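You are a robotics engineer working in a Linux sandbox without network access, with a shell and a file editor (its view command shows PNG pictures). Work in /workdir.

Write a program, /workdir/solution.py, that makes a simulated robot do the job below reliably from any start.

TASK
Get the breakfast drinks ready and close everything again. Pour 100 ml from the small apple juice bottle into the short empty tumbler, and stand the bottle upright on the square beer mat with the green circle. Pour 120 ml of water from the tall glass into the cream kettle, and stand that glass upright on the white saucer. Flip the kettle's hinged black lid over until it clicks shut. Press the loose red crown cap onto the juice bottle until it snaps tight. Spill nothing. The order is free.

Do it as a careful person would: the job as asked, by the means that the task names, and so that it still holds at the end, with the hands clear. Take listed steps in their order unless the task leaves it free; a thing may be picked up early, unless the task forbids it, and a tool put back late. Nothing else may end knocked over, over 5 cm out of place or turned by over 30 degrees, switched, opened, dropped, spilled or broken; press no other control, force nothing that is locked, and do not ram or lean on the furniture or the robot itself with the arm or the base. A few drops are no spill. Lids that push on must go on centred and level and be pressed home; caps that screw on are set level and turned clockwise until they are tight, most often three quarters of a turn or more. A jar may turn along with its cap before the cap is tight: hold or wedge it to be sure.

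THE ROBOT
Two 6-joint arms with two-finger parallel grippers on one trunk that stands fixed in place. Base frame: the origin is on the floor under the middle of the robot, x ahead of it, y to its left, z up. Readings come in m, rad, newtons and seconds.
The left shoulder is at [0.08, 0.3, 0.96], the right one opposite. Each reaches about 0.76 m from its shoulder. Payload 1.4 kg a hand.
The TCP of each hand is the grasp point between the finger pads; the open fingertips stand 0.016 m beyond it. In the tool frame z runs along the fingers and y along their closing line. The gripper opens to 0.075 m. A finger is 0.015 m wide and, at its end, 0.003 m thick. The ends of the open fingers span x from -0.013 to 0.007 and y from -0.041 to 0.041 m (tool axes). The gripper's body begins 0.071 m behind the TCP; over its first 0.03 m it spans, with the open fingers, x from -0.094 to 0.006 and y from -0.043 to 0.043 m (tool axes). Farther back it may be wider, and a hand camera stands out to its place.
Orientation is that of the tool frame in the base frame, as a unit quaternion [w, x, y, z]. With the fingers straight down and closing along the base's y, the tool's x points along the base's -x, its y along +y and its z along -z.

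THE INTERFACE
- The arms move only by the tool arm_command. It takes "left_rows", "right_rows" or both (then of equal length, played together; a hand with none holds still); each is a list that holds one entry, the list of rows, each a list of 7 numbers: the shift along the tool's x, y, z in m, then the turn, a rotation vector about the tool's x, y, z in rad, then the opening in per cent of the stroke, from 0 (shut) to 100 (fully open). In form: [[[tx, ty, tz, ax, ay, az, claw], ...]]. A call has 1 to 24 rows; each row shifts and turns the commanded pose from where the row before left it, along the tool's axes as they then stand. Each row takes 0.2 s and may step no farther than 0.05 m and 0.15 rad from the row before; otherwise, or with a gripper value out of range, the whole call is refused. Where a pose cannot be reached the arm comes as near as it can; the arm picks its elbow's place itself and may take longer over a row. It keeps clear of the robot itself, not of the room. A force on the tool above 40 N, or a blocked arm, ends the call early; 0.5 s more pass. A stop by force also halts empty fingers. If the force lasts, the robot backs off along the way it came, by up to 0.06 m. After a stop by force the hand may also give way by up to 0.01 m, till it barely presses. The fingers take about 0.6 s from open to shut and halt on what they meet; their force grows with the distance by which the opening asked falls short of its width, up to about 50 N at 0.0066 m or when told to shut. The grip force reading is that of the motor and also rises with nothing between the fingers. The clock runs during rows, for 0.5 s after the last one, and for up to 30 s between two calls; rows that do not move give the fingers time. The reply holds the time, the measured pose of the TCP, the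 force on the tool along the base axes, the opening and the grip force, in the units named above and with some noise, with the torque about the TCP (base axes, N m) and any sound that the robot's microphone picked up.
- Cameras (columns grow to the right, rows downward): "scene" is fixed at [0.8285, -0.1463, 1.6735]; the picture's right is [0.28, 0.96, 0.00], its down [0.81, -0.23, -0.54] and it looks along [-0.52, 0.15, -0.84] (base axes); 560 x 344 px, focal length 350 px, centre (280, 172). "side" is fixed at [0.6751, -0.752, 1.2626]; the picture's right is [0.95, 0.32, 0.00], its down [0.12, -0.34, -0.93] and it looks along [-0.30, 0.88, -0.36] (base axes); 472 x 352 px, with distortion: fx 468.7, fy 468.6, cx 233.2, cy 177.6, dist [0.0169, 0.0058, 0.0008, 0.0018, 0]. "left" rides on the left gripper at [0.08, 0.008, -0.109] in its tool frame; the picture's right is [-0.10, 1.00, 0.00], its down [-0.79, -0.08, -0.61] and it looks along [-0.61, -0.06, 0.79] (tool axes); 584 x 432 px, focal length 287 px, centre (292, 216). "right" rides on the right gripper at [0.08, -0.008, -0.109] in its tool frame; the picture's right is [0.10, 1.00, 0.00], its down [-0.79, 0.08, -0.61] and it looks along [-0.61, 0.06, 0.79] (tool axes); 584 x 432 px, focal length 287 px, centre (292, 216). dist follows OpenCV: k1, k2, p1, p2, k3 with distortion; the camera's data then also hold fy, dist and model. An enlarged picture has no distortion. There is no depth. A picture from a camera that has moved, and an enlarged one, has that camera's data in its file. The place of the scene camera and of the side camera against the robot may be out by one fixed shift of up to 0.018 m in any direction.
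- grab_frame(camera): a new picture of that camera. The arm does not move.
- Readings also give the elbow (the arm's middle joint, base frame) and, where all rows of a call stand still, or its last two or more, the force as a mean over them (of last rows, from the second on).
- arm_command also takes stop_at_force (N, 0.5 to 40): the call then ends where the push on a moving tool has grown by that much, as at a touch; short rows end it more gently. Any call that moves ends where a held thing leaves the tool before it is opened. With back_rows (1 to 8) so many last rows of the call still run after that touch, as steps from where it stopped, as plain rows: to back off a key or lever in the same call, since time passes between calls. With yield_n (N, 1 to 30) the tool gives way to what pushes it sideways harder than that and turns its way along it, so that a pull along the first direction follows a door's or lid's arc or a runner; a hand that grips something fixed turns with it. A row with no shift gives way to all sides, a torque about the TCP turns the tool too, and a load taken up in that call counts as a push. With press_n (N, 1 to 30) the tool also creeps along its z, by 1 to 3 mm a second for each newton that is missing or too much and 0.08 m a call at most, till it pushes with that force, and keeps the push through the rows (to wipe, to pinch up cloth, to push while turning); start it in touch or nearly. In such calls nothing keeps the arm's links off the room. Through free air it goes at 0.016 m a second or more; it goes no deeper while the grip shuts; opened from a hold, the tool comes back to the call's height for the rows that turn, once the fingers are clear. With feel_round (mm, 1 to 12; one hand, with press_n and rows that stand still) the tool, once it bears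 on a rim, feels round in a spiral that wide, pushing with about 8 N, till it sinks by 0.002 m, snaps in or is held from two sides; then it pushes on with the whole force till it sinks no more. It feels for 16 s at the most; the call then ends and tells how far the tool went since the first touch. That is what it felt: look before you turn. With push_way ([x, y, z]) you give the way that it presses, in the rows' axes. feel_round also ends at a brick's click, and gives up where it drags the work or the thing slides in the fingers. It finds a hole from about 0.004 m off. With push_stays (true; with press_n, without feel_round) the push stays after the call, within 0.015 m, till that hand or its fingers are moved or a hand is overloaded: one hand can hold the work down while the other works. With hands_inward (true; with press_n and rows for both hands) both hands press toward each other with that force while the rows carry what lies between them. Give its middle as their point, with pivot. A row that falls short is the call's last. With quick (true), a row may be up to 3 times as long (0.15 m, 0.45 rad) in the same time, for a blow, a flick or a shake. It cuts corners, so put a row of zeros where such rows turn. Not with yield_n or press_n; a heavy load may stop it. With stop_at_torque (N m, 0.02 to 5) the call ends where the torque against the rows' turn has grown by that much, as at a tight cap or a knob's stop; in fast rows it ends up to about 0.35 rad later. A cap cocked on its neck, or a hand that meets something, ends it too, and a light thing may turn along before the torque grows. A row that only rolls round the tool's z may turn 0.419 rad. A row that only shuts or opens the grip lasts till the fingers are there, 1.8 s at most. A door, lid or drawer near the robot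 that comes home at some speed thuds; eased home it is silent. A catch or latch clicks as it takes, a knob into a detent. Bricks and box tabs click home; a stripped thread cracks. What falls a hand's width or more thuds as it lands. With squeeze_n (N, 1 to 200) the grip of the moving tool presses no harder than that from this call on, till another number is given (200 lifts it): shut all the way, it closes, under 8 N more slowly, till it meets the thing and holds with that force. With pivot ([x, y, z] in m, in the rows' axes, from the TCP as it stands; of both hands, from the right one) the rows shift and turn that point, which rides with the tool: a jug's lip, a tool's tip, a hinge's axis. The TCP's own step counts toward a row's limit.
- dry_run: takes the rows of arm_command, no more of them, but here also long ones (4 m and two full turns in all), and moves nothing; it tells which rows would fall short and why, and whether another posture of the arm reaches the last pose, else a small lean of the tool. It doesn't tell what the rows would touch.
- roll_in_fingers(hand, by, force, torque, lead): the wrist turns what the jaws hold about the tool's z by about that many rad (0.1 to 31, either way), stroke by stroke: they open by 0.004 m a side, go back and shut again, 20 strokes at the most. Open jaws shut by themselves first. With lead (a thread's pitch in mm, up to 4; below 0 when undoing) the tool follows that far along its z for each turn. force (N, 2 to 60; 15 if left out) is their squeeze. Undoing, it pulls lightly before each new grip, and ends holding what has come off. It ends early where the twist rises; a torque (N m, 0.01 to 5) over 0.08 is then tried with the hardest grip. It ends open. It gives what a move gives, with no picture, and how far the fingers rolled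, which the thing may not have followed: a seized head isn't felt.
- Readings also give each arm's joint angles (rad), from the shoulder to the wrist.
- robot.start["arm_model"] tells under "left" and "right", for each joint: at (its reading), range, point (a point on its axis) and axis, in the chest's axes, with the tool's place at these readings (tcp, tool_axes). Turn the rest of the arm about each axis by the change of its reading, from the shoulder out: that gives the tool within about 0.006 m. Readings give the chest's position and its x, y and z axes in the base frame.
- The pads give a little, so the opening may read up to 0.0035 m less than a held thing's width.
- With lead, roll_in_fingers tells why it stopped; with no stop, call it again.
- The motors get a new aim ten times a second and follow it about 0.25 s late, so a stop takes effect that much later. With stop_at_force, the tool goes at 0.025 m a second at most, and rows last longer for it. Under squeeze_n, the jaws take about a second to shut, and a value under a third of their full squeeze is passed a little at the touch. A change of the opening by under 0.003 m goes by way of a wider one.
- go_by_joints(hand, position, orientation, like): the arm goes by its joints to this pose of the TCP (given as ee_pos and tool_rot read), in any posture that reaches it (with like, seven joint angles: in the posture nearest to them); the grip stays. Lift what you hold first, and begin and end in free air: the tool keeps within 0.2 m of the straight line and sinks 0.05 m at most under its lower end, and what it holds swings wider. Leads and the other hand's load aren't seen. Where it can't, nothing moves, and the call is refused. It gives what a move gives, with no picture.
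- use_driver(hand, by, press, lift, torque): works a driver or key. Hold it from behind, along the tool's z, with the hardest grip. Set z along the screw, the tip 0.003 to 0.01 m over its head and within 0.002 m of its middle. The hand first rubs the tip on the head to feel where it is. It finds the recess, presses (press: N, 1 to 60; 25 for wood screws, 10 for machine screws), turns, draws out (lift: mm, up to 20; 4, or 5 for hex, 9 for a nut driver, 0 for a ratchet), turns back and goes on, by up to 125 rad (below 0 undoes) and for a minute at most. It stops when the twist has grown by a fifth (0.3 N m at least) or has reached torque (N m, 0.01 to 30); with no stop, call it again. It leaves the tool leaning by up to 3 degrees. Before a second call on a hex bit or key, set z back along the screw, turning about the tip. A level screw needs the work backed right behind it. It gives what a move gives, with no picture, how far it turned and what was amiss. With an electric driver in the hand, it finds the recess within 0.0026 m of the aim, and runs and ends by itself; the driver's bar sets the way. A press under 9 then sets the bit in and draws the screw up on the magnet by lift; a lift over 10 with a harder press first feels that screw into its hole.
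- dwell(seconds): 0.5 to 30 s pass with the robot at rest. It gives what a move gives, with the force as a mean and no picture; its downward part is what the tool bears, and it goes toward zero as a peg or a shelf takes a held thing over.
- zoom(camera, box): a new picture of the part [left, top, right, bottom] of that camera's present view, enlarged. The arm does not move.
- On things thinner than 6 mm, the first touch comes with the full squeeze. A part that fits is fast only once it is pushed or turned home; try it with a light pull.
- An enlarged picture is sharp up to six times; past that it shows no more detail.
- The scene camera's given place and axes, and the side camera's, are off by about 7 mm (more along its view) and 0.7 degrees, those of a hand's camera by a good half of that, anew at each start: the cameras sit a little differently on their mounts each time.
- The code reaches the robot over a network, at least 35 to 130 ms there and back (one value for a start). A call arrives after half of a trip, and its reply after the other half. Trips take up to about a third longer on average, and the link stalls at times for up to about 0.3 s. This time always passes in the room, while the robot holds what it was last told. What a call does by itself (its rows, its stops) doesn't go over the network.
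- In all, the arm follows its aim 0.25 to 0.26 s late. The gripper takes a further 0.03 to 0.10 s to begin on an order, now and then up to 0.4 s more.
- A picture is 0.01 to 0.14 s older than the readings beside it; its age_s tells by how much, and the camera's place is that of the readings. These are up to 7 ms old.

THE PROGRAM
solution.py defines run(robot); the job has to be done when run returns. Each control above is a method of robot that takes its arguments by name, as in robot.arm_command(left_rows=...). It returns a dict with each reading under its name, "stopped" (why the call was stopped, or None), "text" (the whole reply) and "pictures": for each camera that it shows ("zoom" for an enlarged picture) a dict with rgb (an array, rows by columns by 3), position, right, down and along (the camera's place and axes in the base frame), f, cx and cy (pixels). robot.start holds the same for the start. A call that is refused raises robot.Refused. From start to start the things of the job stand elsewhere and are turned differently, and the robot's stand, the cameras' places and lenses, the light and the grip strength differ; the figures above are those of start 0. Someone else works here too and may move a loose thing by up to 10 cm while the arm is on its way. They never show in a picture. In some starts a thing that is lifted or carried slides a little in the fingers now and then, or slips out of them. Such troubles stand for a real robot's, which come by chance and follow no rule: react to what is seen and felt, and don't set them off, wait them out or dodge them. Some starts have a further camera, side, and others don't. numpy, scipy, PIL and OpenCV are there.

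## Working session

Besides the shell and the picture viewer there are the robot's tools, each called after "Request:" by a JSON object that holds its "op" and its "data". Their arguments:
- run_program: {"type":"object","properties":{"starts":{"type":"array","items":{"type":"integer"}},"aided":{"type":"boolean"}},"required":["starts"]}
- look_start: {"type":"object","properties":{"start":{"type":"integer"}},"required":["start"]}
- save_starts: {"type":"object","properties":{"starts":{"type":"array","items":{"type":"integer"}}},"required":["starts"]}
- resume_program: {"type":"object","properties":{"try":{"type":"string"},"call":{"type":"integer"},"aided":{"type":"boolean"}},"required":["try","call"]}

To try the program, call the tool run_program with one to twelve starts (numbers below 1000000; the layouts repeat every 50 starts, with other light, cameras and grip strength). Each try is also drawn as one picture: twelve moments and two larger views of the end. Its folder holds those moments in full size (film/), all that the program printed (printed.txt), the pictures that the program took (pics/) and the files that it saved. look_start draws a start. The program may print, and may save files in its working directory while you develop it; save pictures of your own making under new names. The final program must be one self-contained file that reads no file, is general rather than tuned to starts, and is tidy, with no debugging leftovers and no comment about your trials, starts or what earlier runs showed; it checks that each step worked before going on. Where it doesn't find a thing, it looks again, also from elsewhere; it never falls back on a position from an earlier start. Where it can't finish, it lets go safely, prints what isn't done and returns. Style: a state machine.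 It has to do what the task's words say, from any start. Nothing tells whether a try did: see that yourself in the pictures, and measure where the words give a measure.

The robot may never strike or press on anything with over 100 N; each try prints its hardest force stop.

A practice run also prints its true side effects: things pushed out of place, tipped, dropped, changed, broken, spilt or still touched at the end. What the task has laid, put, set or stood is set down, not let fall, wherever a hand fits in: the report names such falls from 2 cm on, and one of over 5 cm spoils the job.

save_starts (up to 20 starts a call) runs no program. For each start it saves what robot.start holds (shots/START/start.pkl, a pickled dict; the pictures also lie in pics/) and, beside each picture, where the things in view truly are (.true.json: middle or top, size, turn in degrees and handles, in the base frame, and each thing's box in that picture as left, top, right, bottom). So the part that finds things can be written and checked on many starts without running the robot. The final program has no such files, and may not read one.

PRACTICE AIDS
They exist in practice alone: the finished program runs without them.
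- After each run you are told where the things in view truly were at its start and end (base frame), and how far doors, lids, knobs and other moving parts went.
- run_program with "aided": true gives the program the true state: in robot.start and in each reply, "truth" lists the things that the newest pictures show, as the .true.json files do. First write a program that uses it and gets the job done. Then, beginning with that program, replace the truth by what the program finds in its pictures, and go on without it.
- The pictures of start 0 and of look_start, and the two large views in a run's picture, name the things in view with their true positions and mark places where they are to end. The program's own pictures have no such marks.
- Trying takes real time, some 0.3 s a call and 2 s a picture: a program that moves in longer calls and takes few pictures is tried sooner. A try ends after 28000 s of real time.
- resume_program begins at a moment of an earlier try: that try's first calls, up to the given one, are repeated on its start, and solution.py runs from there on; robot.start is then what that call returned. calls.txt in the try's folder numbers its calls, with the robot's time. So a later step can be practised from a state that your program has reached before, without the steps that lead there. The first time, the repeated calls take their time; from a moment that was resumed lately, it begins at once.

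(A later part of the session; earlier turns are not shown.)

```bash
cd /workdir && cat src/d_arm.py
```

```text
# ---------------------------------------------------------------------------------------------------------------
# Driving an arm. Its joints are springs with friction, so each command leads the goal by the sag that the load will
# cause and by the drag of each joint that has to move.
# ---------------------------------------------------------------------------------------------------------------

SAG = 1 / np.array([80.0, 80.0, 80.0, 10.0, 10.0, 10.0])
FLEX = np.array([0.001, 0.001, 0.001, 0.006, 0.012, 0.012])
DRAG = rad([0.17, 0.5, 0.27, 0.2, 0.27, 0.24])
ROW_TIME, ROW_STEP, ROW_TURN, MOST_ROWS = 0.2, 0.048, 0.145, 24
PARKED = {"left": rad([48, -27, 110, 70, -4, 7]), "right": rad([-48, -27, 110, 70, 4, -7])}


class Trouble(Exception):
    """A step cannot go on as planned."""


class Arm:
    """goal and tool: where the tool should be and where it truly is; aim and reading: the same as the robot has them."""

    def __init__(self, robot, hand):
        self.robot, self.hand = robot, hand
        self.chain = self.nominal = Chain(hand)
        self.opening, self.trim, self.drag, self.sense = STROKE, np.zeros(6), DRAG, np.zeros(6)
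        self.held, self.grip, self.first_grip, self.slipped, self.way_out = None, None, None, False, None
        self.weight, self.load_point, self.heard = 0.0, np.zeros(3), ""
        self.take(robot.start)
        self.goal = self.aim = self.reading

    def take(self, reply):
        w, x, y, z = reply[self.hand + "_tool_rot"]
        self.reading = pose(reply[self.hand + "_ee_pos"], Rotation.from_quat([x, y, z, w]).as_matrix())
        self.motors, self.width = self.nominal.joints(self.reading), reply[self.hand + "_width"]
        self.posture = list(reply[self.hand + "_joint angles"])
        self.heard += " ".join(line for line in reply["text"].splitlines() if "heard" in line)
        if self.held and not self.slipped and self.width < GRIP_WIDTHS[self.held] - 0.007:
            self.slipped = True
            raise Trouble(f"the {self.held} slipped in the fingers")

    @property
    def joints(self):
        return self.motors - self.weight * FLEX * self.chain.lever_arms(self.motors, self.load_point)

    @property
    def tool(self):
        return self.chain.tool(self.joints)

    @property
    def parked(self):
        return np.abs(self.chain.joints(self.goal) - PARKED[self.hand]).max() < 0.01

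    @property
    def borne(self):
        """The weight that the hand truly bears, by how far the joints hang under their aim."""
        give = SAG * self.chain.lever_arms(self.joints, self.load_point)
        return (self.nominal.joints(self.aim) - self.motors) @ give / (give @ give)

    def use(self, chain):
        self.goal, self.chain = chain.tool(self.chain.joints(self.goal)), chain

    def balls(self):
        return hand_balls(max(self.width, self.opening))

    def load(self):
        return balls_in_hand(self.held, self.grip) if self.held in VESSELS else NO_BALLS

    def body(self, load):
        """Balls in the base frame that cover the arm as it stands."""
        return np.column_stack(self.chain.balls(self.joints, np.vstack([hand_balls(self.width), load])))

    def aims_for(self, goals, weights):
        joints = self.chain.joints(goals)
        lead = self.trim + np.reshape(weights, (-1, 1)) * self.chain.lever_arms(joints, self.load_point) * (SAG + FLEX)
        for row, move in zip(lead, np.diff(joints, axis=0, prepend=self.chain.joints(self.goal)[None])):
            self.sense = np.clip(self.sense + move / 0.0005, -1, 1)
            row += self.drag * self.sense
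        self.goal, self.weight = goals[-1], weights[-1]
        return self.nominal.tool(np.clip(joints + lead, JOINT_LOW, JOINT_HIGH))

    def send(self, aims):
        """Rows to these aims. The robot may take the sag under a load for a block; then it is given its aim again."""
        aims = densify(np.concatenate([[self.aim], aims]), ROW_STEP, ROW_TURN)
        for first in range(1, len(aims), MOST_ROWS):
            part = aims[first - 1:first + MOST_ROWS]
            steps = np.linalg.inv(part[:-1]) @ part[1:]
            claw = np.full(len(steps), 100 * self.opening / STROKE)
            rows = np.column_stack([steps[:, :3, 3], rotvec(steps[:, :3, :3]), claw])
            reply = self.robot.arm_command(**{self.hand + "_rows": [rows.tolist()]})
            self.aim = part[-1]
            self.take(reply)
            if reply["stopped"] and self.weight > 0 and "blocked" in reply["stopped"] and f"row {len(rows)} " in reply["stopped"]:
                self.go_to(self.aim)
            elif reply["stopped"]:
                self.goal, self.aim = self.tool, self.reading
                self.hop(self.goal)
                raise Trouble(reply["stopped"])

    def go_to(self, aim):
        x, y, z, w = Rotation.from_matrix(aim[:3, :3]).as_quat().tolist()
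        reply = self.robot.go_by_joints(hand=self.hand, position=aim[:3, 3].tolist(), orientation=[w, x, y, z], like=self.posture)
        self.aim = aim
        self.take(reply)

    def hop(self, goal):
        """A short move that gives the robot its aim outright, where rows only tell how the aim changes."""
        aims = self.aims_for(goal[None], [self.weight])
        try:
            self.go_to(aims[0])
        except self.robot.Refused:
            self.send(aims)

    def relax(self):
        """Stays where it is, with no load."""
        self.weight = 0.0
        self.reset_trim()
        self.hop(self.tool)

    def follow(self, path, speed=0.2, spin=0.6, weight=None):
        """Goes smoothly from the present goal through the poses, while the load changes to the given weight."""
        path = np.concatenate([[self.goal], path])
        first, last = self.weight, self.weight if weight is None else weight
        distance, angle = gap_between(path[:-1], path[1:])
        marks = np.r_[0, np.cumsum(np.maximum(distance / speed, angle / spin) / ROW_TIME + 1e-6)]
        marks *= max(1, abs(last - first) / marks[-1])
        calls = int(np.ceil(marks[-1] / 21))
        length = marks[-1] / calls
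        count = int(np.ceil(length)) + (2 if length > 1.5 else 0)
        ease = np.minimum(1, np.minimum(np.arange(1, count + 1), np.arange(count, 0, -1)) / 3)
        for call in range(calls):
            done = length * (call + np.cumsum(ease) / ease.sum())
            at = np.interp(done, marks, np.arange(len(path)))
            index = np.minimum(at.astype(int), len(path) - 2)
            self.send(self.aims_for(blend(path[index], path[index + 1], at - index), first + (last - first) * done / marks[-1]))

    def swing_to(self, joints):
        self.follow(self.chain.tool(np.linspace(self.chain.joints(self.goal), joints, 20)[1:]), spin=0.68)

    def rebase(self):
        """Takes the present pose as the goal, and learns from the miss how far each joint has to be led."""
        miss = self.chain.joints(self.goal) - self.joints
        lead = self.trim + self.drag * self.sense + miss
        self.drag = np.clip(self.drag + miss * self.sense / 2, DRAG / 4, DRAG)
        self.trim, self.goal = lead - self.drag * self.sense, self.tool

    def reset_trim(self):
        self.trim, self.drag = np.zeros(6), DRAG

    def settle(self, within=0.002, tries=3):
        goal = self.goal
        for _ in range(tries):
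            distance, angle = gap_between(goal, self.tool)
            if distance < within and angle < 0.01:
                break
            self.rebase()
            self.hop(goal)

    def rest(self, seconds=0.5):
        self.take(self.robot.dwell(seconds=seconds))

    def open_to(self, opening):
        self.opening = opening
        self.send([self.aim] * 4)
```

```bash
cd /workdir && cat src/g_table.py src/dev.py
```

```text
# ---------------------------------------------------------------------------------------------------------------
# What the robot knows of the table, and the looks by which it keeps that knowledge true.
# ---------------------------------------------------------------------------------------------------------------

SURVEY = {"left": rad([[34, 22, 80, 76, -58, -91], [1, 26, 63, 74, -38, -108], [-12, -12, 103, 74, -35, -51],
                       [-16, -8, 98, 73, 20, 41], [-31, 5, 76, 73, 8, 104]]),
          "right": rad([[15, 17, 54, 74, -4, -78], [38, 22, 45, 76, -8, -75], [77, -3, 110, 76, -31, -53],
                        [18, 9, 82, 78, 49, 17], [14, 19, 63, 74, 44, 107]])}
TABLE_MIDDLE, TABLE_REACH = np.array([0.52, 0.06, TABLE_Z]), (0.34, 0.44)
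STRAY = 0.1
EXTENTS = {"kettle": (0.14, 0.19), "bottle": (0.095, 0.11), "glass": (0.075, 0.1), "tumbler": (0.044, 0.08),
           "saucer": (0, 0.09), "mat": (0, 0.08), "cap": (0, 0.06)}


class Table:
    """things: the poses of all that stands on the table; doubted: the things that may have been moved since."""

    def __init__(self, robot, arms):
        self.robot, self.arms = robot, arms
        self.rig = Rig({hand: arm.motors for hand, arm in arms.items()})
        self.lenses = {camera: self.view_of(camera, robot.start["pictures"][camera]) for camera in self.rig.mounts}
        self.things, self.doubted, self.lid_angle, self.far = {}, set(), LID_OPEN, 0.0

    def place(self, name):
        return self.things[name][:3, 3]

    def seat(self, stand):
        return self.place(stand) + SEAT_HEIGHTS[stand] * UP

    def pose_of(self, name):
        held = [arm.tool @ arm.grip for arm in self.arms.values() if arm.held == name]
        return held[0] if held else self.things[name]

    def note(self, name, frame):
        self.things[name], self.far = frame, max(self.far, frame[0, 3] + 0.07)
        self.doubted.discard(name)

    def space(self, hand, without=()):
        posts = []
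        for name in sorted(set(self.things) - set(without)):
            own = posts_of(name, self.things[name], None if "lid" in without else self.lid_angle)
            posts += [[x, y, radius + STRAY * (name in self.doubted), *rest] for x, y, radius, *rest in own]
        other = self.arms["left" if hand == "right" else "right"]
        balls = np.column_stack(other.chain.balls(other.joints, np.vstack([ROUGH_HAND, other.load()[:6]])))
        return Space(self.arms[hand].chain, posts + [[x, y, 0, z, z, r + 0.02] for x, y, z, r in balls], self.far)

    def travel(self, arm, goal, without=()):
        path = self.space(arm.hand, without).route(arm.goal, goal, arm.balls(), arm.load())
        if path is None:
            raise Trouble(f"no free way for the {arm.hand} hand")
        arm.reset_trim()
        arm.follow(path, *((0.14, 0.5) if arm.held in VESSELS else (0.2, 0.68)))

    def park(self, arm):
        if not arm.parked:
            self.travel(arm, arm.chain.tool(PARKED[arm.hand]))

    def view_of(self, camera, picture):
        view = View(camera, picture)
        if camera in SIDE:
            view.joints, view.on_tool = self.arms[camera].joints, np.linalg.inv(self.arms[camera].reading) @ view.given
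        view.robot_balls = np.vstack([arm.body(NO_BALLS) for arm in self.arms.values()])
        self.rig.place([view])
        return view

    def whole_view(self, camera):
        return self.view_of(camera, self.robot.grab_frame(camera=camera)["pictures"][camera])

    def views_round(self, cameras, place, radius):
        """Enlarged pictures of a ball, from those of the cameras that have it in sight."""
        views = []
        for camera in cameras:
            lens = self.lenses[camera]
            lens.joints = self.arms[camera].joints if camera in SIDE else None
            self.rig.place([lens])
            pixel, half = lens.project(place), max(radius * lens.scale(place), 20)
            if lens.inside(pixel, -0.3 * half) and lens.local(place)[2] > 0.05:
                box = np.clip([pixel - half, pixel + half], 0, lens.size).round().astype(int).ravel().tolist()
                views.append(self.view_of(camera, self.robot.zoom(camera=camera, box=box)["pictures"]["zoom"]))
        return views

    def close_views(self, name, cameras):
        height, radius = EXTENTS[name]
        return self.views_round(cameras, apply(self.pose_of(name), [height * UP])[0], radius)

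    def cameras(self):
        return ["scene"] + [hand for hand, arm in self.arms.items() if not arm.parked]

    def blockers(self, name):
        """Balls that cover the other vessels, whose edges are not to be taken for those of this thing."""
        blockers = [NO_BALLS]
        for other in (set(self.things) | {arm.held for arm in self.arms.values()}) & set(VESSELS) - {name} - self.doubted:
            heights = np.linspace(0.015, VESSELS[other].height - 0.015, 6)
            axis = apply(self.pose_of(other), heights[:, None] * UP)
            blockers.append(np.column_stack([axis, VESSELS[other].outer_radius(heights) + 0.002]))
            if other == "kettle":
                blockers.append(np.array(lid_posts(self.things[other], self.lid_angle))[:, [0, 1, 3, 5]] + [0, 0, 0, 0.003])
        return np.vstack(blockers)

    def locate(self, name, views, around, reach):
        blockers = self.blockers(name)
        if name == "tumbler" and reach[0] > STRAY and "mat" in self.things:
            blockers = np.vstack([blockers, [*self.place("mat"), MAT_CIRCLE + 0.005]])
        frame, agreement, seen = fit(views, partial(outline, name), pose(around), [*reach, 0, 0, 0, 0], blockers)
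        if name == "kettle":
            frame = fit(views, partial(fittings, self.lid_angle), frame, [0, 0, 0, 0, 0, np.pi * PIVOT[2]], blockers)[0]
        say('      locate', name, dump('locate', name=name, views=views, around=around, reach=reach, blockers=blockers, lid=self.lid_angle), [v.name for v in views], 'reach', reach[0], 'moved', mm(frame[:3, 3] - around), 'q %.2f seen %.2f' % (agreement, seen), 'err', true_error(name, frame))
        return frame, agreement, seen

    def survey(self, lean):
        """Looks at the table from all round, finds everything and calibrates the cameras and the arms on it."""
        views, sightings, self.things = [self.whole_view("scene")], [], {}
        for hand, arm in self.arms.items():
            for joints in SURVEY[hand] - lean * np.array([0, 1, -0.5, 0, 0, 0]):
                arm.swing_to(joints)
                views.append(self.whole_view(hand))
            arm.swing_to(PARKED[hand])
        for name, (_, height) in DISCS.items():
            spots = [(view, place) for view, place in ((view, spot_disc(view, name)) for view in views) if place is not None]
            if len(spots) < 2:
                raise Trouble(f"the {name} is not to be seen")
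            self.things[name] = pose(min((place for _, place in spots), key=lambda place: sum(
                np.linalg.norm(place - other) for _, other in spots)))
            sightings += [(view, name, height * UP, view.project(place + height * UP), 1.0) for view, place in spots
                          if np.linalg.norm(place - self.place(name)) < 0.12]
        self.rig, self.things, _ = calibrate(self.rig, self.things, sightings)
        self.rig.place(views)
        for name in ("kettle", "glass", "tumbler", "bottle"):
            self.things[name], agreement, seen = self.locate(name, views, TABLE_MIDDLE, TABLE_REACH)
            if agreement < 0.3 or seen < 2:
                raise Trouble(f"the {name} is not to be seen")
        sightings = [sighting for name, frame in self.things.items() for sighting in sightings_of(
            name, frame, views[1:] + self.close_views(name, ["scene"]), self.blockers(name))]
        self.rig, things, fitting = calibrate(self.rig, self.things, sightings)
        say('   survey fitting %.2f of %d' % (fitting, len(sightings)), {n: true_error(n, f) for n, f in things.items()})
        if fitting < 0.7:
            raise Trouble("the pictures do not agree with each other")
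        for name, frame in things.items():
            self.note(name, frame)
        for hand, arm in self.arms.items():
            arm.use(self.rig.chains[hand])

    def post_lookout(self, name, spread, former):
        """Sends an idle hand to look at a thing and at what lies so far round it. Returns that arm, or None."""
        height, _ = EXTENTS[name]
        ring = heading(np.arange(8) * np.pi / 4) * (spread + 0.035)
        points = self.pose_of(name)[:3, 3] + np.vstack([ring + 0.01 * UP, ring + 2 * height * UP])
        options = []
        for arm in [arm for arm in self.arms.values() if arm.parked and not arm.held]:
            blockers = np.vstack([self.blockers(name)] + [other.body(NO_BALLS) for other in self.arms.values() if other is not arm])
            camera = self.lenses[arm.hand].on_tool
            options.append((*plan_lookout(self.space(arm.hand), camera, arm.balls(), points, blockers, former), arm))
        for tool, merit, arm in sorted(options, key=lambda option: -option[1]):
            say('   lookout', name, arm.hand, 'merit %.2f' % merit, tool[:3, 3])
            former.append((tool @ self.lenses[arm.hand].on_tool)[:3, 3])
            if self.space(arm.hand).route(arm.goal, tool, arm.balls()) is not None:
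                self.travel(arm, tool)
                return arm
        return None

    def confirm(self, name, needed=True):
        """Makes sure of where a thing stands, unless it is hidden and not needed. Tells whether it has been moved."""
        known = self.place(name)
        if name not in self.doubted:
            views = self.close_views(name, self.cameras() if needed else ["scene"])
            frame, agreement, seen = self.locate(name, views, known, (0.035, 0.035))
            if np.linalg.norm(frame[:3, 3] - known) < (0.007 if needed else 0.012) and agreement > 0.35 and seen > 0.4:
                return False
            if not needed and fit(views, partial(outline, name), pose(known), [0.001, 0, 0, 0, 0, 0], self.blockers(name))[2] < 0.7:
                return False
        self.seek(name)
        return np.linalg.norm(self.place(name) - known) > 0.005

    def seek(self, name):
        """Finds a thing that may have been moved, from as many sides as that takes."""
        self.doubted.add(name)
        height, radius = EXTENTS[name]
        views, former = self.views_round(self.cameras(), self.place(name) + height * UP, radius + STRAY), []
        for reach in (1.3 * STRAY, 1.3 * STRAY, 3 * STRAY):
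            lookout = self.post_lookout(name, reach / 2, former)
            views += [self.whole_view(lookout.hand)] if lookout else []
            frame, agreement, seen = self.locate(name, views, self.place(name), (reach, reach))
            if agreement > 0.35:
                close = self.views_round(self.cameras(), frame[:3, 3] + height * UP, radius)
                frame, agreement, seen = self.locate(name, close + views, frame[:3, 3], (0.008, 0.008))
                if agreement > (0.6 if name in DISCS else 0.42) and seen > 1.2:
                    self.note(name, frame)
            if lookout:
                self.park(lookout)
            if name not in self.doubted:
                return
        raise Trouble(f"the {name} is not to be found")

    def review(self, needed=()):
        """Checks what is needed next and what a hand could knock over. Tells whether anything has been moved."""
        return any([self.confirm(name, name in needed) for name in list(self.things)
                    if name in needed or name in VESSELS or name in self.doubted])

    def gauge(self, name, span, lookouts=0):
        """The millilitres in a vessel, from the scene camera and up to so many further places; None if unreadable."""
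        frame, former = self.pose_of(name), []
        views = self.close_views(name, ["scene"])
        volume = read_volume(name, frame, views, span, self.blockers(name))
        for _ in range(lookouts):
            lookout = self.post_lookout(name, 0, former) if volume is None else None
            if lookout:
                views += self.close_views(name, [lookout.hand])
                volume = read_volume(name, frame, views, span, self.blockers(name))
                self.park(lookout)
        return volume

    def check_grip(self, arm):
        """Looks how a vessel sits in the fingers. Along the line of sight, which a picture tells little about, it is put
        where it is likeliest: it slides along its own axis more readily than the arm errs."""
        name, held, first = arm.held, self.pose_of(arm.held), arm.tool @ arm.first_grip
        views = self.close_views(name, ["scene"])
        for turn in (0.0, 0.025):
            frame, agreement, seen = fit(views, partial(outline, name), held, [0.014, 0.014, 0.028, 0, turn, 0], self.blockers(name))
            if not turn or (agreement > 0.45 and agreement > best[1] and gap_between(frame, held)[1] > rad(2)):
                best = frame, agreement, seen
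        frame, agreement, seen = best
        if agreement > 0.42 and seen > 0.5:
            middle, first_middle = apply(np.array([frame, first]), [PIVOT])[:, 0]
            sight = unit(middle - views[0].camera[:3, 3])
            weighted = np.linalg.solve(np.eye(3) + 4 * np.outer(first[:3, 2], first[:3, 2]), sight)
            frame = shifted(frame, sight * (weighted @ (first_middle - middle)) / (weighted @ sight))
            arm.grip = np.linalg.inv(arm.tool) @ frame
        say('      grip', name, dump('grip', name=name, views=views, held=held, first=first, tool=arm.tool, blockers=self.blockers(name)), 'turn %.1f' % np.degrees(gap_between(first, frame)[1]), mm((np.linalg.inv(first) @ frame)[:3, 3]), 'q %.2f seen %.2f' % (agreement, seen), 'first err', true_error(name, first, True), 'fit err', true_error(name, frame, True))


import pickle,time
LOG=[]
LAST={}
TRUE={}
OUT=open('out.txt','w')
np.set_printoptions(precision=4,suppress=True,linewidth=200)
def say(*a): print('[%d]'%(len(LOG)-1),*a,file=OUT,flush=True)
class Rec:
    def __init__(s,robot): s.r=robot; s.start=robot.start; s.Refused=robot.Refused; s.T=TRUE; s.log('start',{},robot.start,0)
    def log(s,name,kw,rep,dt):
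        e={k:v for k,v in rep.items() if k!='pictures'}
        e['pictures']={c:{k:v for k,v in p.items() if k!='rgb'} for c,p in rep.get('pictures',{}).items()}
        LAST.update(e)
        for t in rep.get('truth') or []:
            o=s.T.get(t['name']); s.T[t['name']]=t
            if o and 'centre' in t and np.linalg.norm(np.subtract(o['centre'],t['centre']))>0.004 and t['name'] not in s.carried(): say('   !!! MOVED',t['name'],o['centre'],t['centre'],name)
        LOG.append((name,kw,e,dt))
        with open('log.pkl','ab') as f: pickle.dump(LOG[-1],f)
        extra=[l for l in rep['text'].split('\n') if not l.startswith(('left','right','chest','time','taken')) and 'its own' not in l]
        if extra or rep.get('stopped'): say('   REPLY',name,rep.get('stopped'),extra)
    def carried(s):
        out=['kettle lid']
        for n in ('bottle','glass','cap'):
            t=s.T.get(NAMES[n])
            if t and any(np.linalg.norm(np.subtract(LAST[h+'_ee_pos'],t['centre']))<0.05 and LAST[h+'_width']<0.065 for h in SIDE): out.append(NAMES[n])
        return out
    def __getattr__(s,name):
        def f(**kw):
            t=time.time(); rep=getattr(s.r,name)(**kw); s.log(name,kw,rep,time.time()-t); return rep
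        return f
_init=View.__init__
def _tag(s,name,picture): _init(s,name,picture); s.index=len(LOG)-1
View.__init__=_tag
def dump(kind,**kw):
    kw['views']=[{k:v for k,v in vars(v).items() if k!='rgb'} for v in kw.get('views',[])]
    with open('dump.pkl','ab') as f: pickle.dump(dict(kw,kind=kind,call=len(LOG)-1,truth=dict(TRUE)),f)
    return ''
NAMES={'bottle':'apple juice bottle','tumbler':'whisky tumbler','mat':'beer mat','cap':'crown cap','glass':'highball glass','kettle':'kettle','saucer':'left saucer'}
def things_of(T):
    out={}
    for n,m in NAMES.items():
        if m not in T: continue
        t=T[m]; p=np.array([*t['centre'][:2],t['foot_top_z'][0]]); y=rad(t['yaw'])
        if n=='kettle': p-=0.0315*heading(y)
        out[n]=pose(p,rot_about(2,y))
    return out
KETTLES={0: [0.508, -0.222], 1: [0.553, -0.143], 2: [0.656, -0.026], 3: [0.544, -0.112], 4: [0.623, -0.1], 5: [0.621, -0.121], 6: [0.632, -0.082], 7: [0.591, -0.15], 8: [0.595, -0.08], 9: [0.672, -0.23], 10: [0.61, -0.106], 11: [0.6, -0.177], 12: [0.631, -0.192], 13: [0.6, -0.09], 14: [0.576, -0.099], 15: [0.679, -0.178], 16: [0.57, -0.066], 17: [0.593, -0.188], 18: [0.629, -0.091], 19: [0.563, -0.166], 20: [0.64, -0.093], 21: [0.63, -0.093], 22: [0.607, -0.122], 23: [0.589, -0.194], 24: [0.499, -0.134], 25: [0.595, -0.126], 26: [0.538, -0.239], 27: [0.576, -0.104], 28: [0.614, -0.167], 29: [0.561, -0.178], 30: [0.601, -0.138], 31: [0.485, -0.142], 32: [0.593, -0.207], 33: [0.702, -0.139], 34: [0.595, -0.095]}
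def which_start(T):
    c=np.array(T['kettle']['centre'][:2]); return min(KETTLES,key=lambda s:np.linalg.norm(c-KETTLES[s]))
def mm(v): return (np.array(v,float)*1e3).round(1).tolist()
def true_error(name,frame,full=False):
    t=TRUE.get(NAMES[name])
    if not t: return None
    h={'kettle':0,'mat':0,'saucer':0,'cap':0.004}.get(name) if name not in ('bottle','glass','tumbler') else VESSELS[name].height/2
    c=np.array(t['centre'],float)-(0.0315*heading(rad(t['yaw'])) if name=='kettle' else 0)
    e=mm(apply(frame,[[0,0,h]])[0]-c); tilt=np.degrees(np.arccos(min(1,frame[2,2])))
    if name=='kettle': return e[:2]+[round(float(np.degrees(wrap(bearing(frame[:3,0])-rad(t['yaw'])))),1)]
    return e+['tilt %.1f/%s'%(tilt,t.get('tilt'))] if full or tilt>0.01 else e[:2]
def cap_offset():
    c,b=TRUE.get('crown cap'),TRUE.get(NAMES['bottle'])
    return c and b and (mm(np.subtract(c['centre'],b['centre'])-[0,0,0.099]),c.get('tilt'),b.get('tilt'))
#END
```

```bash
cd /workdir && cat src/a_geometry.py src/b_things.py
```

```text
from dataclasses import dataclass
from functools import partial

import cv2
import numpy as np
from scipy.spatial.transform import Rotation

# ---------------------------------------------------------------------------------------------------------------
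# Poses are 4 x 4 matrices in the base frame; most helpers also take stacks of them.
# ---------------------------------------------------------------------------------------------------------------

UP = np.array([0.0, 0.0, 1.0])
TABLE_Z = 0.746
rad = np.radians


def unit(v):
    v = np.asarray(v, float)
    return v / np.maximum(np.linalg.norm(v, axis=-1, keepdims=True), 1e-12)


def heading(angle):
    angle = np.asarray(angle, float)
    return np.stack([np.cos(angle), np.sin(angle), np.zeros_like(angle)], -1)


def bearing(v):
    return np.arctan2(v[..., 1], v[..., 0])


def wrap(angle):
    return (angle + np.pi) % (2 * np.pi) - np.pi


def rot(vector):
    vector = np.asarray(vector, float)
    return Rotation.from_rotvec(vector.reshape(-1, 3)).as_matrix().reshape(vector.shape + (3,))


def rotvec(matrix):
    return Rotation.from_matrix(matrix.reshape(-1, 3, 3)).as_rotvec().reshape(matrix.shape[:-1])


def rot_about(axis, angle):
    """Rotation about the coordinate axis 0, 1 or 2."""
    angle = np.asarray(angle, float)
    out = np.zeros(angle.shape + (3, 3))
    i, j = (axis + 1) % 3, (axis + 2) % 3
    out[..., axis, axis] = 1
    out[..., i, i] = out[..., j, j] = np.cos(angle)
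    out[..., j, i] = np.sin(angle)
    out[..., i, j] = -np.sin(angle)
    return out


def pose(place=(0, 0, 0), axes=np.eye(3)):
    place = np.asarray(place, float)
    out = np.zeros(np.broadcast_shapes(place.shape[:-1], axes.shape[:-2]) + (4, 4))
    out[..., :3, :3], out[..., :3, 3], out[..., 3, 3] = axes, place, 1
    return out


def shifted(frame, by):
    return pose(frame[..., :3, 3] + by, frame[..., :3, :3])


def apply(frame, points):
    """Points (n, 3) given in a frame, or in each of a stack of frames, in the parent's axes."""
    return np.asarray(points, float) @ np.swapaxes(frame[..., :3, :3], -1, -2) + frame[..., None, :3, 3]


def tool_axes(yaw, pitch, roll=0.0):
    """Tool axes with the fingers pointing along yaw and by pitch below the horizon."""
    return rot_about(2, yaw) @ rot_about(1, np.asarray(pitch) + np.pi / 2) @ rot_about(2, roll)


def gap_between(a, b):
    """Distance and angle between poses."""
    cosine = ((a[..., :3, :3] * b[..., :3, :3]).sum((-1, -2)) - 1) / 2
    return np.linalg.norm(a[..., :3, 3] - b[..., :3, 3], axis=-1), np.arccos(np.clip(cosine, -1, 1))


def blend(a, b, share):
    share = np.asarray(share, float)[..., None]
    turn = rotvec(np.swapaxes(a[..., :3, :3], -1, -2) @ b[..., :3, :3])
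    return pose(a[..., :3, 3] + share * (b[..., :3, 3] - a[..., :3, 3]), a[..., :3, :3] @ rot(share * turn))


def densify(path, step=0.02, turn=0.12):
    out = [np.asarray(path[:1])]
    for a, b in zip(path[:-1], path[1:]):
        distance, angle = gap_between(a, b)
        count = max(1, int(np.ceil(max(distance / step, angle / turn))))
        out.append(blend(a, b, np.arange(1, count + 1) / count))
    return np.concatenate(out)


# ---------------------------------------------------------------------------------------------------------------
# The arms. Angles: base yaw, shoulder, elbow, wrist pitch, wrist yaw, roll, with the same signs for both arms.
# ---------------------------------------------------------------------------------------------------------------

SIDE = {"left": 1.0, "right": -1.0}
UPPER_ARM, FOREARM, FOREARM_BEND, WRIST_LINK = 0.264, 0.2522, 0.2402, 0.074
WRIST_TO_TCP = np.array([0.044, 0.0, 0.1663])
JOINT_LOW = np.array([-1.9, -1.536, 0.035, -1.536, -1.536, -2.06])
JOINT_HIGH = np.array([1.9, 2.06, 3.05, 1.536, 1.536, 2.06])
STROKE = 0.075
NO_BALLS = np.zeros((0, 4))
FINGER_END = 0.016
FINGER_BALLS = np.array([[-0.002, 0.001, 0.008, 0.009], [-0.006, 0.003, -0.008, 0.012], [-0.010, 0.006, -0.028, 0.017],
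                         [-0.010, 0.011, -0.055, 0.019], [-0.040, 0.010, -0.056, 0.018], [-0.076, 0.009, -0.069, 0.019]])
BODY_BALLS = np.array([[x, y, -0.085, 0.018] for x in (-0.011, -0.044, -0.077) for y in (-0.028, 0.0, 0.028)]
                      + [[-0.044, 0, z, 0.033] for z in (-0.115, -0.145, -0.175)]
                      + [[x, 0, -0.123, 0.011] for x in (0.0, 0.02, 0.04, 0.06)] + [[0.083, 0, -0.121, 0.022]])
ROUGH_HAND = np.array([[0, 0, -0.03, 0.06], [-0.04, 0, -0.1, 0.07], [0.07, 0, -0.12, 0.04]])
WRIST_BALLS = np.array([[-0.066, 0, 0.07, 0.046], [-0.03, 0, 0.03, 0.036], [0, 0, 0, 0.046]])


class Chain:
    """The links of one arm. offsets: by how much each joint truly stands beyond its motor's angle."""

    def __init__(self, hand, offsets=np.zeros(6), shift=np.zeros(3)):
        self.base, self.offsets = np.array([0.06, 0.3 * SIDE[hand], 0.96]) + shift, offsets

    def solve(self, tool):
        """Motor angles for tool poses, and the slack (rad) to the nearest limit, below zero where out of reach."""
        axes = tool[..., :3, :3]
        wrist = tool[..., :3, 3] - axes @ WRIST_TO_TCP - self.base
        yaw, radius = bearing(wrist), np.hypot(wrist[..., 0], wrist[..., 1])
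        local = rot_about(2, -yaw) @ axes
        sideways = np.arcsin(np.clip(local[..., 1, 2], -1, 1))
        pitch = np.pi / 2 + np.arctan2(-local[..., 2, 2], local[..., 0, 2])
        pitch = np.where(pitch < -0.5, pitch + 2 * np.pi, pitch)
        out, up = radius - 0.02 - WRIST_LINK * np.sin(pitch), wrist[..., 2] - WRIST_LINK * np.cos(pitch)
        cosine = (out ** 2 + up ** 2 - UPPER_ARM ** 2 - FOREARM ** 2) / (2 * UPPER_ARM * FOREARM)
        bend = np.arccos(np.clip(cosine, -1, 1))
        shoulder = np.arctan2(out, up) - np.arctan2(FOREARM * np.sin(bend), UPPER_ARM + FOREARM * np.cos(bend))
        elbow = bend + FOREARM_BEND
        roll = bearing((rot_about(0, sideways) @ rot_about(1, -pitch) @ local)[..., :, 0])
        joints = np.stack([yaw, shoulder, elbow, pitch - shoulder - elbow, sideways, roll], -1) - self.offsets
        slack = np.minimum(joints - JOINT_LOW, JOINT_HIGH - joints).min(-1)
        return joints, np.minimum.reduce([slack, (0.97 - cosine) * 2, (radius - 0.07) * 5, 1.4 - np.abs(sideways)])

    def joints(self, tool):
        return self.solve(tool)[0]

    def links(self, joints):
        """Shoulder and elbow places, the frame of the wrist link, and the tool pose."""
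        joints = joints + self.offsets
        plane = rot_about(2, joints[..., 0])
        upper, fore, pitch = np.moveaxis(np.cumsum(joints[..., 1:4], -1), -1, 0)
        shoulder = self.base + 0.02 * plane[..., 0]
        elbow = shoulder + UPPER_ARM * (plane @ rot_about(1, upper))[..., 2]
        wrist = pose(elbow + FOREARM * (plane @ rot_about(1, fore - FOREARM_BEND))[..., 2], plane @ rot_about(1, pitch))
        axes = wrist[..., :3, :3] @ rot_about(0, -joints[..., 4]) @ rot_about(2, joints[..., 5])
        tcp = wrist[..., :3, 3] + WRIST_LINK * wrist[..., :3, 2] + axes @ WRIST_TO_TCP
        return shoulder, elbow, wrist, pose(tcp, axes)

    def tool(self, joints):
        return self.links(joints)[3]

    def lever_arms(self, joints, point):
        """How fast a point on the tool rises with each joint."""
        nudged = joints[..., None, :] + 1e-4 * np.vstack([np.zeros(6), np.eye(6)])
        heights = apply(self.tool(nudged), [point])[..., 0, 2]
        return (heights[..., 1:] - heights[..., :1]) / 1e-4

    def balls(self, joints, on_tool):
        """Centres and radii of the balls that cover what rides on the tool, the wrist, the forearm and the elbow."""
        _, elbow, wrist, tool = self.links(joints)
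        shares = np.linspace(0, 0.8, 5)[:, None]
        forearm = elbow[..., None, :] * (1 - shares) + wrist[..., None, :3, 3] * shares
        centres = np.concatenate([apply(tool, on_tool[:, :3]), apply(wrist, WRIST_BALLS[:, :3]), forearm], -2)
        return centres, np.concatenate([on_tool[:, 3], WRIST_BALLS[:, 3], np.full(len(shares), 0.052)])


def hand_balls(width=STROKE):
    """Balls (x, y, z, radius) in the tool frame that cover the hand; the fingers come first, from their tips on."""
    finger = FINGER_BALLS + [0, width / 2, 0, 0]
    return np.vstack([np.stack([finger, finger * [1, -1, 1, 1]], 1).reshape(-1, 4), BODY_BALLS])


# ---------------------------------------------------------------------------------------------------------------
# The things on the table. Profiles are rows of (height, radius); a thing's place is the middle of its foot.
# ---------------------------------------------------------------------------------------------------------------

WEIR = 0.59


def segment(radius, cut):
    """The area of a circle beyond a line at this distance from its middle."""
    cut = np.clip(cut / radius, -1, 1)
    return radius ** 2 * (np.arccos(cut) - cut * np.sqrt(1 - cut ** 2))


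class Vessel:
    """A body of revolution that holds liquid."""

    def __init__(self, outer, inner):
        self.outer, self.inner = np.array(outer), np.array(inner)
        self.height, self.mouth = self.outer[-1]
        self.radius = self.outer[:, 1].max()
        self.levels = np.linspace(self.inner[0, 0], self.height, 150)
        self.bores = np.interp(self.levels, *self.inner.T)
        self.slice_ml = 1e6 * (self.levels[1] - self.levels[0])

    def outer_radius(self, height):
        return np.interp(height, *self.outer.T)

    def bore(self, height):
        return np.interp(height, *self.inner.T)

    def volume(self, level):
        """Millilitres in the upright vessel when filled to this height above its foot."""
        areas = np.pi * self.bores ** 2
        return np.interp(level, self.levels, (np.cumsum(areas) - areas / 2 - areas[0] / 2) * self.slice_ml)

    def poured(self, volume, tilts, seconds):
        """The millilitres that have run over the lip, as over a weir, after each of these tilts has lasted so long."""
        heads, mouth, out = np.linspace(0, 0.05, 26), self.bores[-1], [0.0]
        flows = 1e6 * WEIR * segment(mouth, mouth - heads) * np.sqrt(9.81 * heads)
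        for tilt in tilts:
            cuts = mouth - (self.height - self.levels) / np.tan(tilt) - heads[:, None] / np.sin(tilt)
            head = np.interp(volume - out[-1], segment(self.bores, cuts).sum(1) * self.slice_ml, heads)
            out.append(out[-1] + seconds * np.interp(np.sqrt(head), np.sqrt(heads), flows ** 0.25) ** 4)
        return np.array(out[1:])

    def balls(self):
        """Balls (x, y, z, radius) that cover the vessel: along its axis and round its foot and mouth."""
        heights = np.linspace(0.028, self.height - self.mouth, 6)
        core = np.column_stack([0 * heights, 0 * heights, heights, self.outer_radius(heights)])
        ring = heading(np.arange(8) * np.pi / 4)
        edges = [np.column_stack([ring * (r - 0.006) + UP * h, np.full(8, 0.007)])
                 for h, r in ((0.006, self.outer[1, 1]), (self.height - 0.006, self.mouth))]
        return np.vstack([core] + edges)


VESSELS = {
    "bottle": Vessel([(0, 0.025), (0.004, 0.0278), (0.097, 0.0278), (0.12, 0.0235), (0.14, 0.0178), (0.158, 0.013),
                      (0.19, 0.0125)],
                     [(0.006, 0.0252), (0.097, 0.0252), (0.12, 0.021), (0.14, 0.0152), (0.158, 0.0104), (0.19, 0.0098)]),
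    "glass": Vessel([(0, 0.0275), (0.002, 0.0286), (0.15, 0.0304)], [(0.0135, 0.0265), (0.15, 0.0282)]),
    "tumbler": Vessel([(0, 0.0337), (0.002, 0.0349), (0.088, 0.0392)], [(0.015, 0.033), (0.088, 0.0367)]),
    "kettle": Vessel([(0, 0.076), (0.016, 0.078), (0.196, 0.06)], [(0.02, 0.075), (0.196, 0.057)]),
}
GRIP_WIDTHS = {"bottle": 0.0554, "glass": 0.059, "cap": 0.0285}
EMPTY_WEIGHTS = {"bottle": 2.35, "glass": 2.8}
SEAT_HEIGHTS = {"mat": 0.002, "saucer": 0.006}
MAT_HEIGHT, MAT_CIRCLE = 0.003, 0.036
SAUCER_RADIUS, SAUCER_HEIGHT = 0.06, 0.014
CAP_RADIUS, CAP_HEIGHT = 0.0148, 0.008
LID_OPEN, LID_RADIUS, LID_MIDDLE, LID_TOP, LID_THICKNESS = rad(82), 0.056, 0.0575, 0.006, 0.012
LID_BEHIND = rad(112)
LID_HINGE = np.array([0.0615, 0.0, 0.199])
LID_KNOB = np.array([-0.0745, 0.0, 0.02])
HANDLE, HANDLE_RADIUS = np.array([[0.075, 0, 0.18], [0.12, 0, 0.174], [0.126, 0, 0.058], [0.085, 0, 0.046]]), 0.0105
SWITCH = 0.111 * heading(rad(-60)) + 0.022 * UP


def lid_frame(kettle, angle):
    """Frame at the hinge, z out of the lid's top, the lid along -x. The kettle's own x points to its handle."""
    return kettle @ pose(LID_HINGE, rot_about(1, angle))


def posts_of(name, frame, lid_angle):
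    """Upright rounded cylinders (x, y, radius, bottom, top, padding) that cover a thing."""
    x, y, z = frame[:3, 3]
    if name == "bottle":
        steps = [(0.028, 0.11), (0.025, 0.128), (0.021, 0.145), (0.016, 0.194)]
    elif name == "kettle":
        steps = [(0.078, 0.06), (0.073, 0.12), (0.067, 0.16), (0.063, 0.196)]
    elif name in VESSELS:
        steps = [(VESSELS[name].radius, VESSELS[name].height)]
    else:
        steps = {"saucer": [(SAUCER_RADIUS, SAUCER_HEIGHT)], "cap": [(CAP_RADIUS, CAP_HEIGHT)], "mat": []}[name]
    posts = [[x, y, radius, z, z + top, 0] for radius, top in steps]
    if name == "kettle":
        parts = apply(frame, [[0.125, 0, 0], [0.1, 0, 0], [0.078, 0, 0], [-0.06, 0, 0], SWITCH])
        spans = [(0.014, 0.04, 0.19), (0.014, 0.03, 0.197), (0.014, 0.03, 0.197), (0.019, 0.16, 0.196), (0.022, 0, 0.035)]
        posts += [[p[0], p[1], radius, z + low, z + top, 0] for p, (radius, low, top) in zip(parts, spans)]
        if lid_angle is not None:
            posts += lid_posts(frame, lid_angle)
    return posts


def lid_posts(kettle, angle):
    ring = np.vstack([0.046 * heading(np.arange(14) * np.pi / 7), 0.022 * heading(np.arange(6) * np.pi / 3)])
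    points = apply(lid_frame(kettle, angle), np.vstack([ring - [LID_MIDDLE, 0, 0], LID_KNOB]))
    return [[x, y, 0, z, z, 0.011] for x, y, z in points]
```

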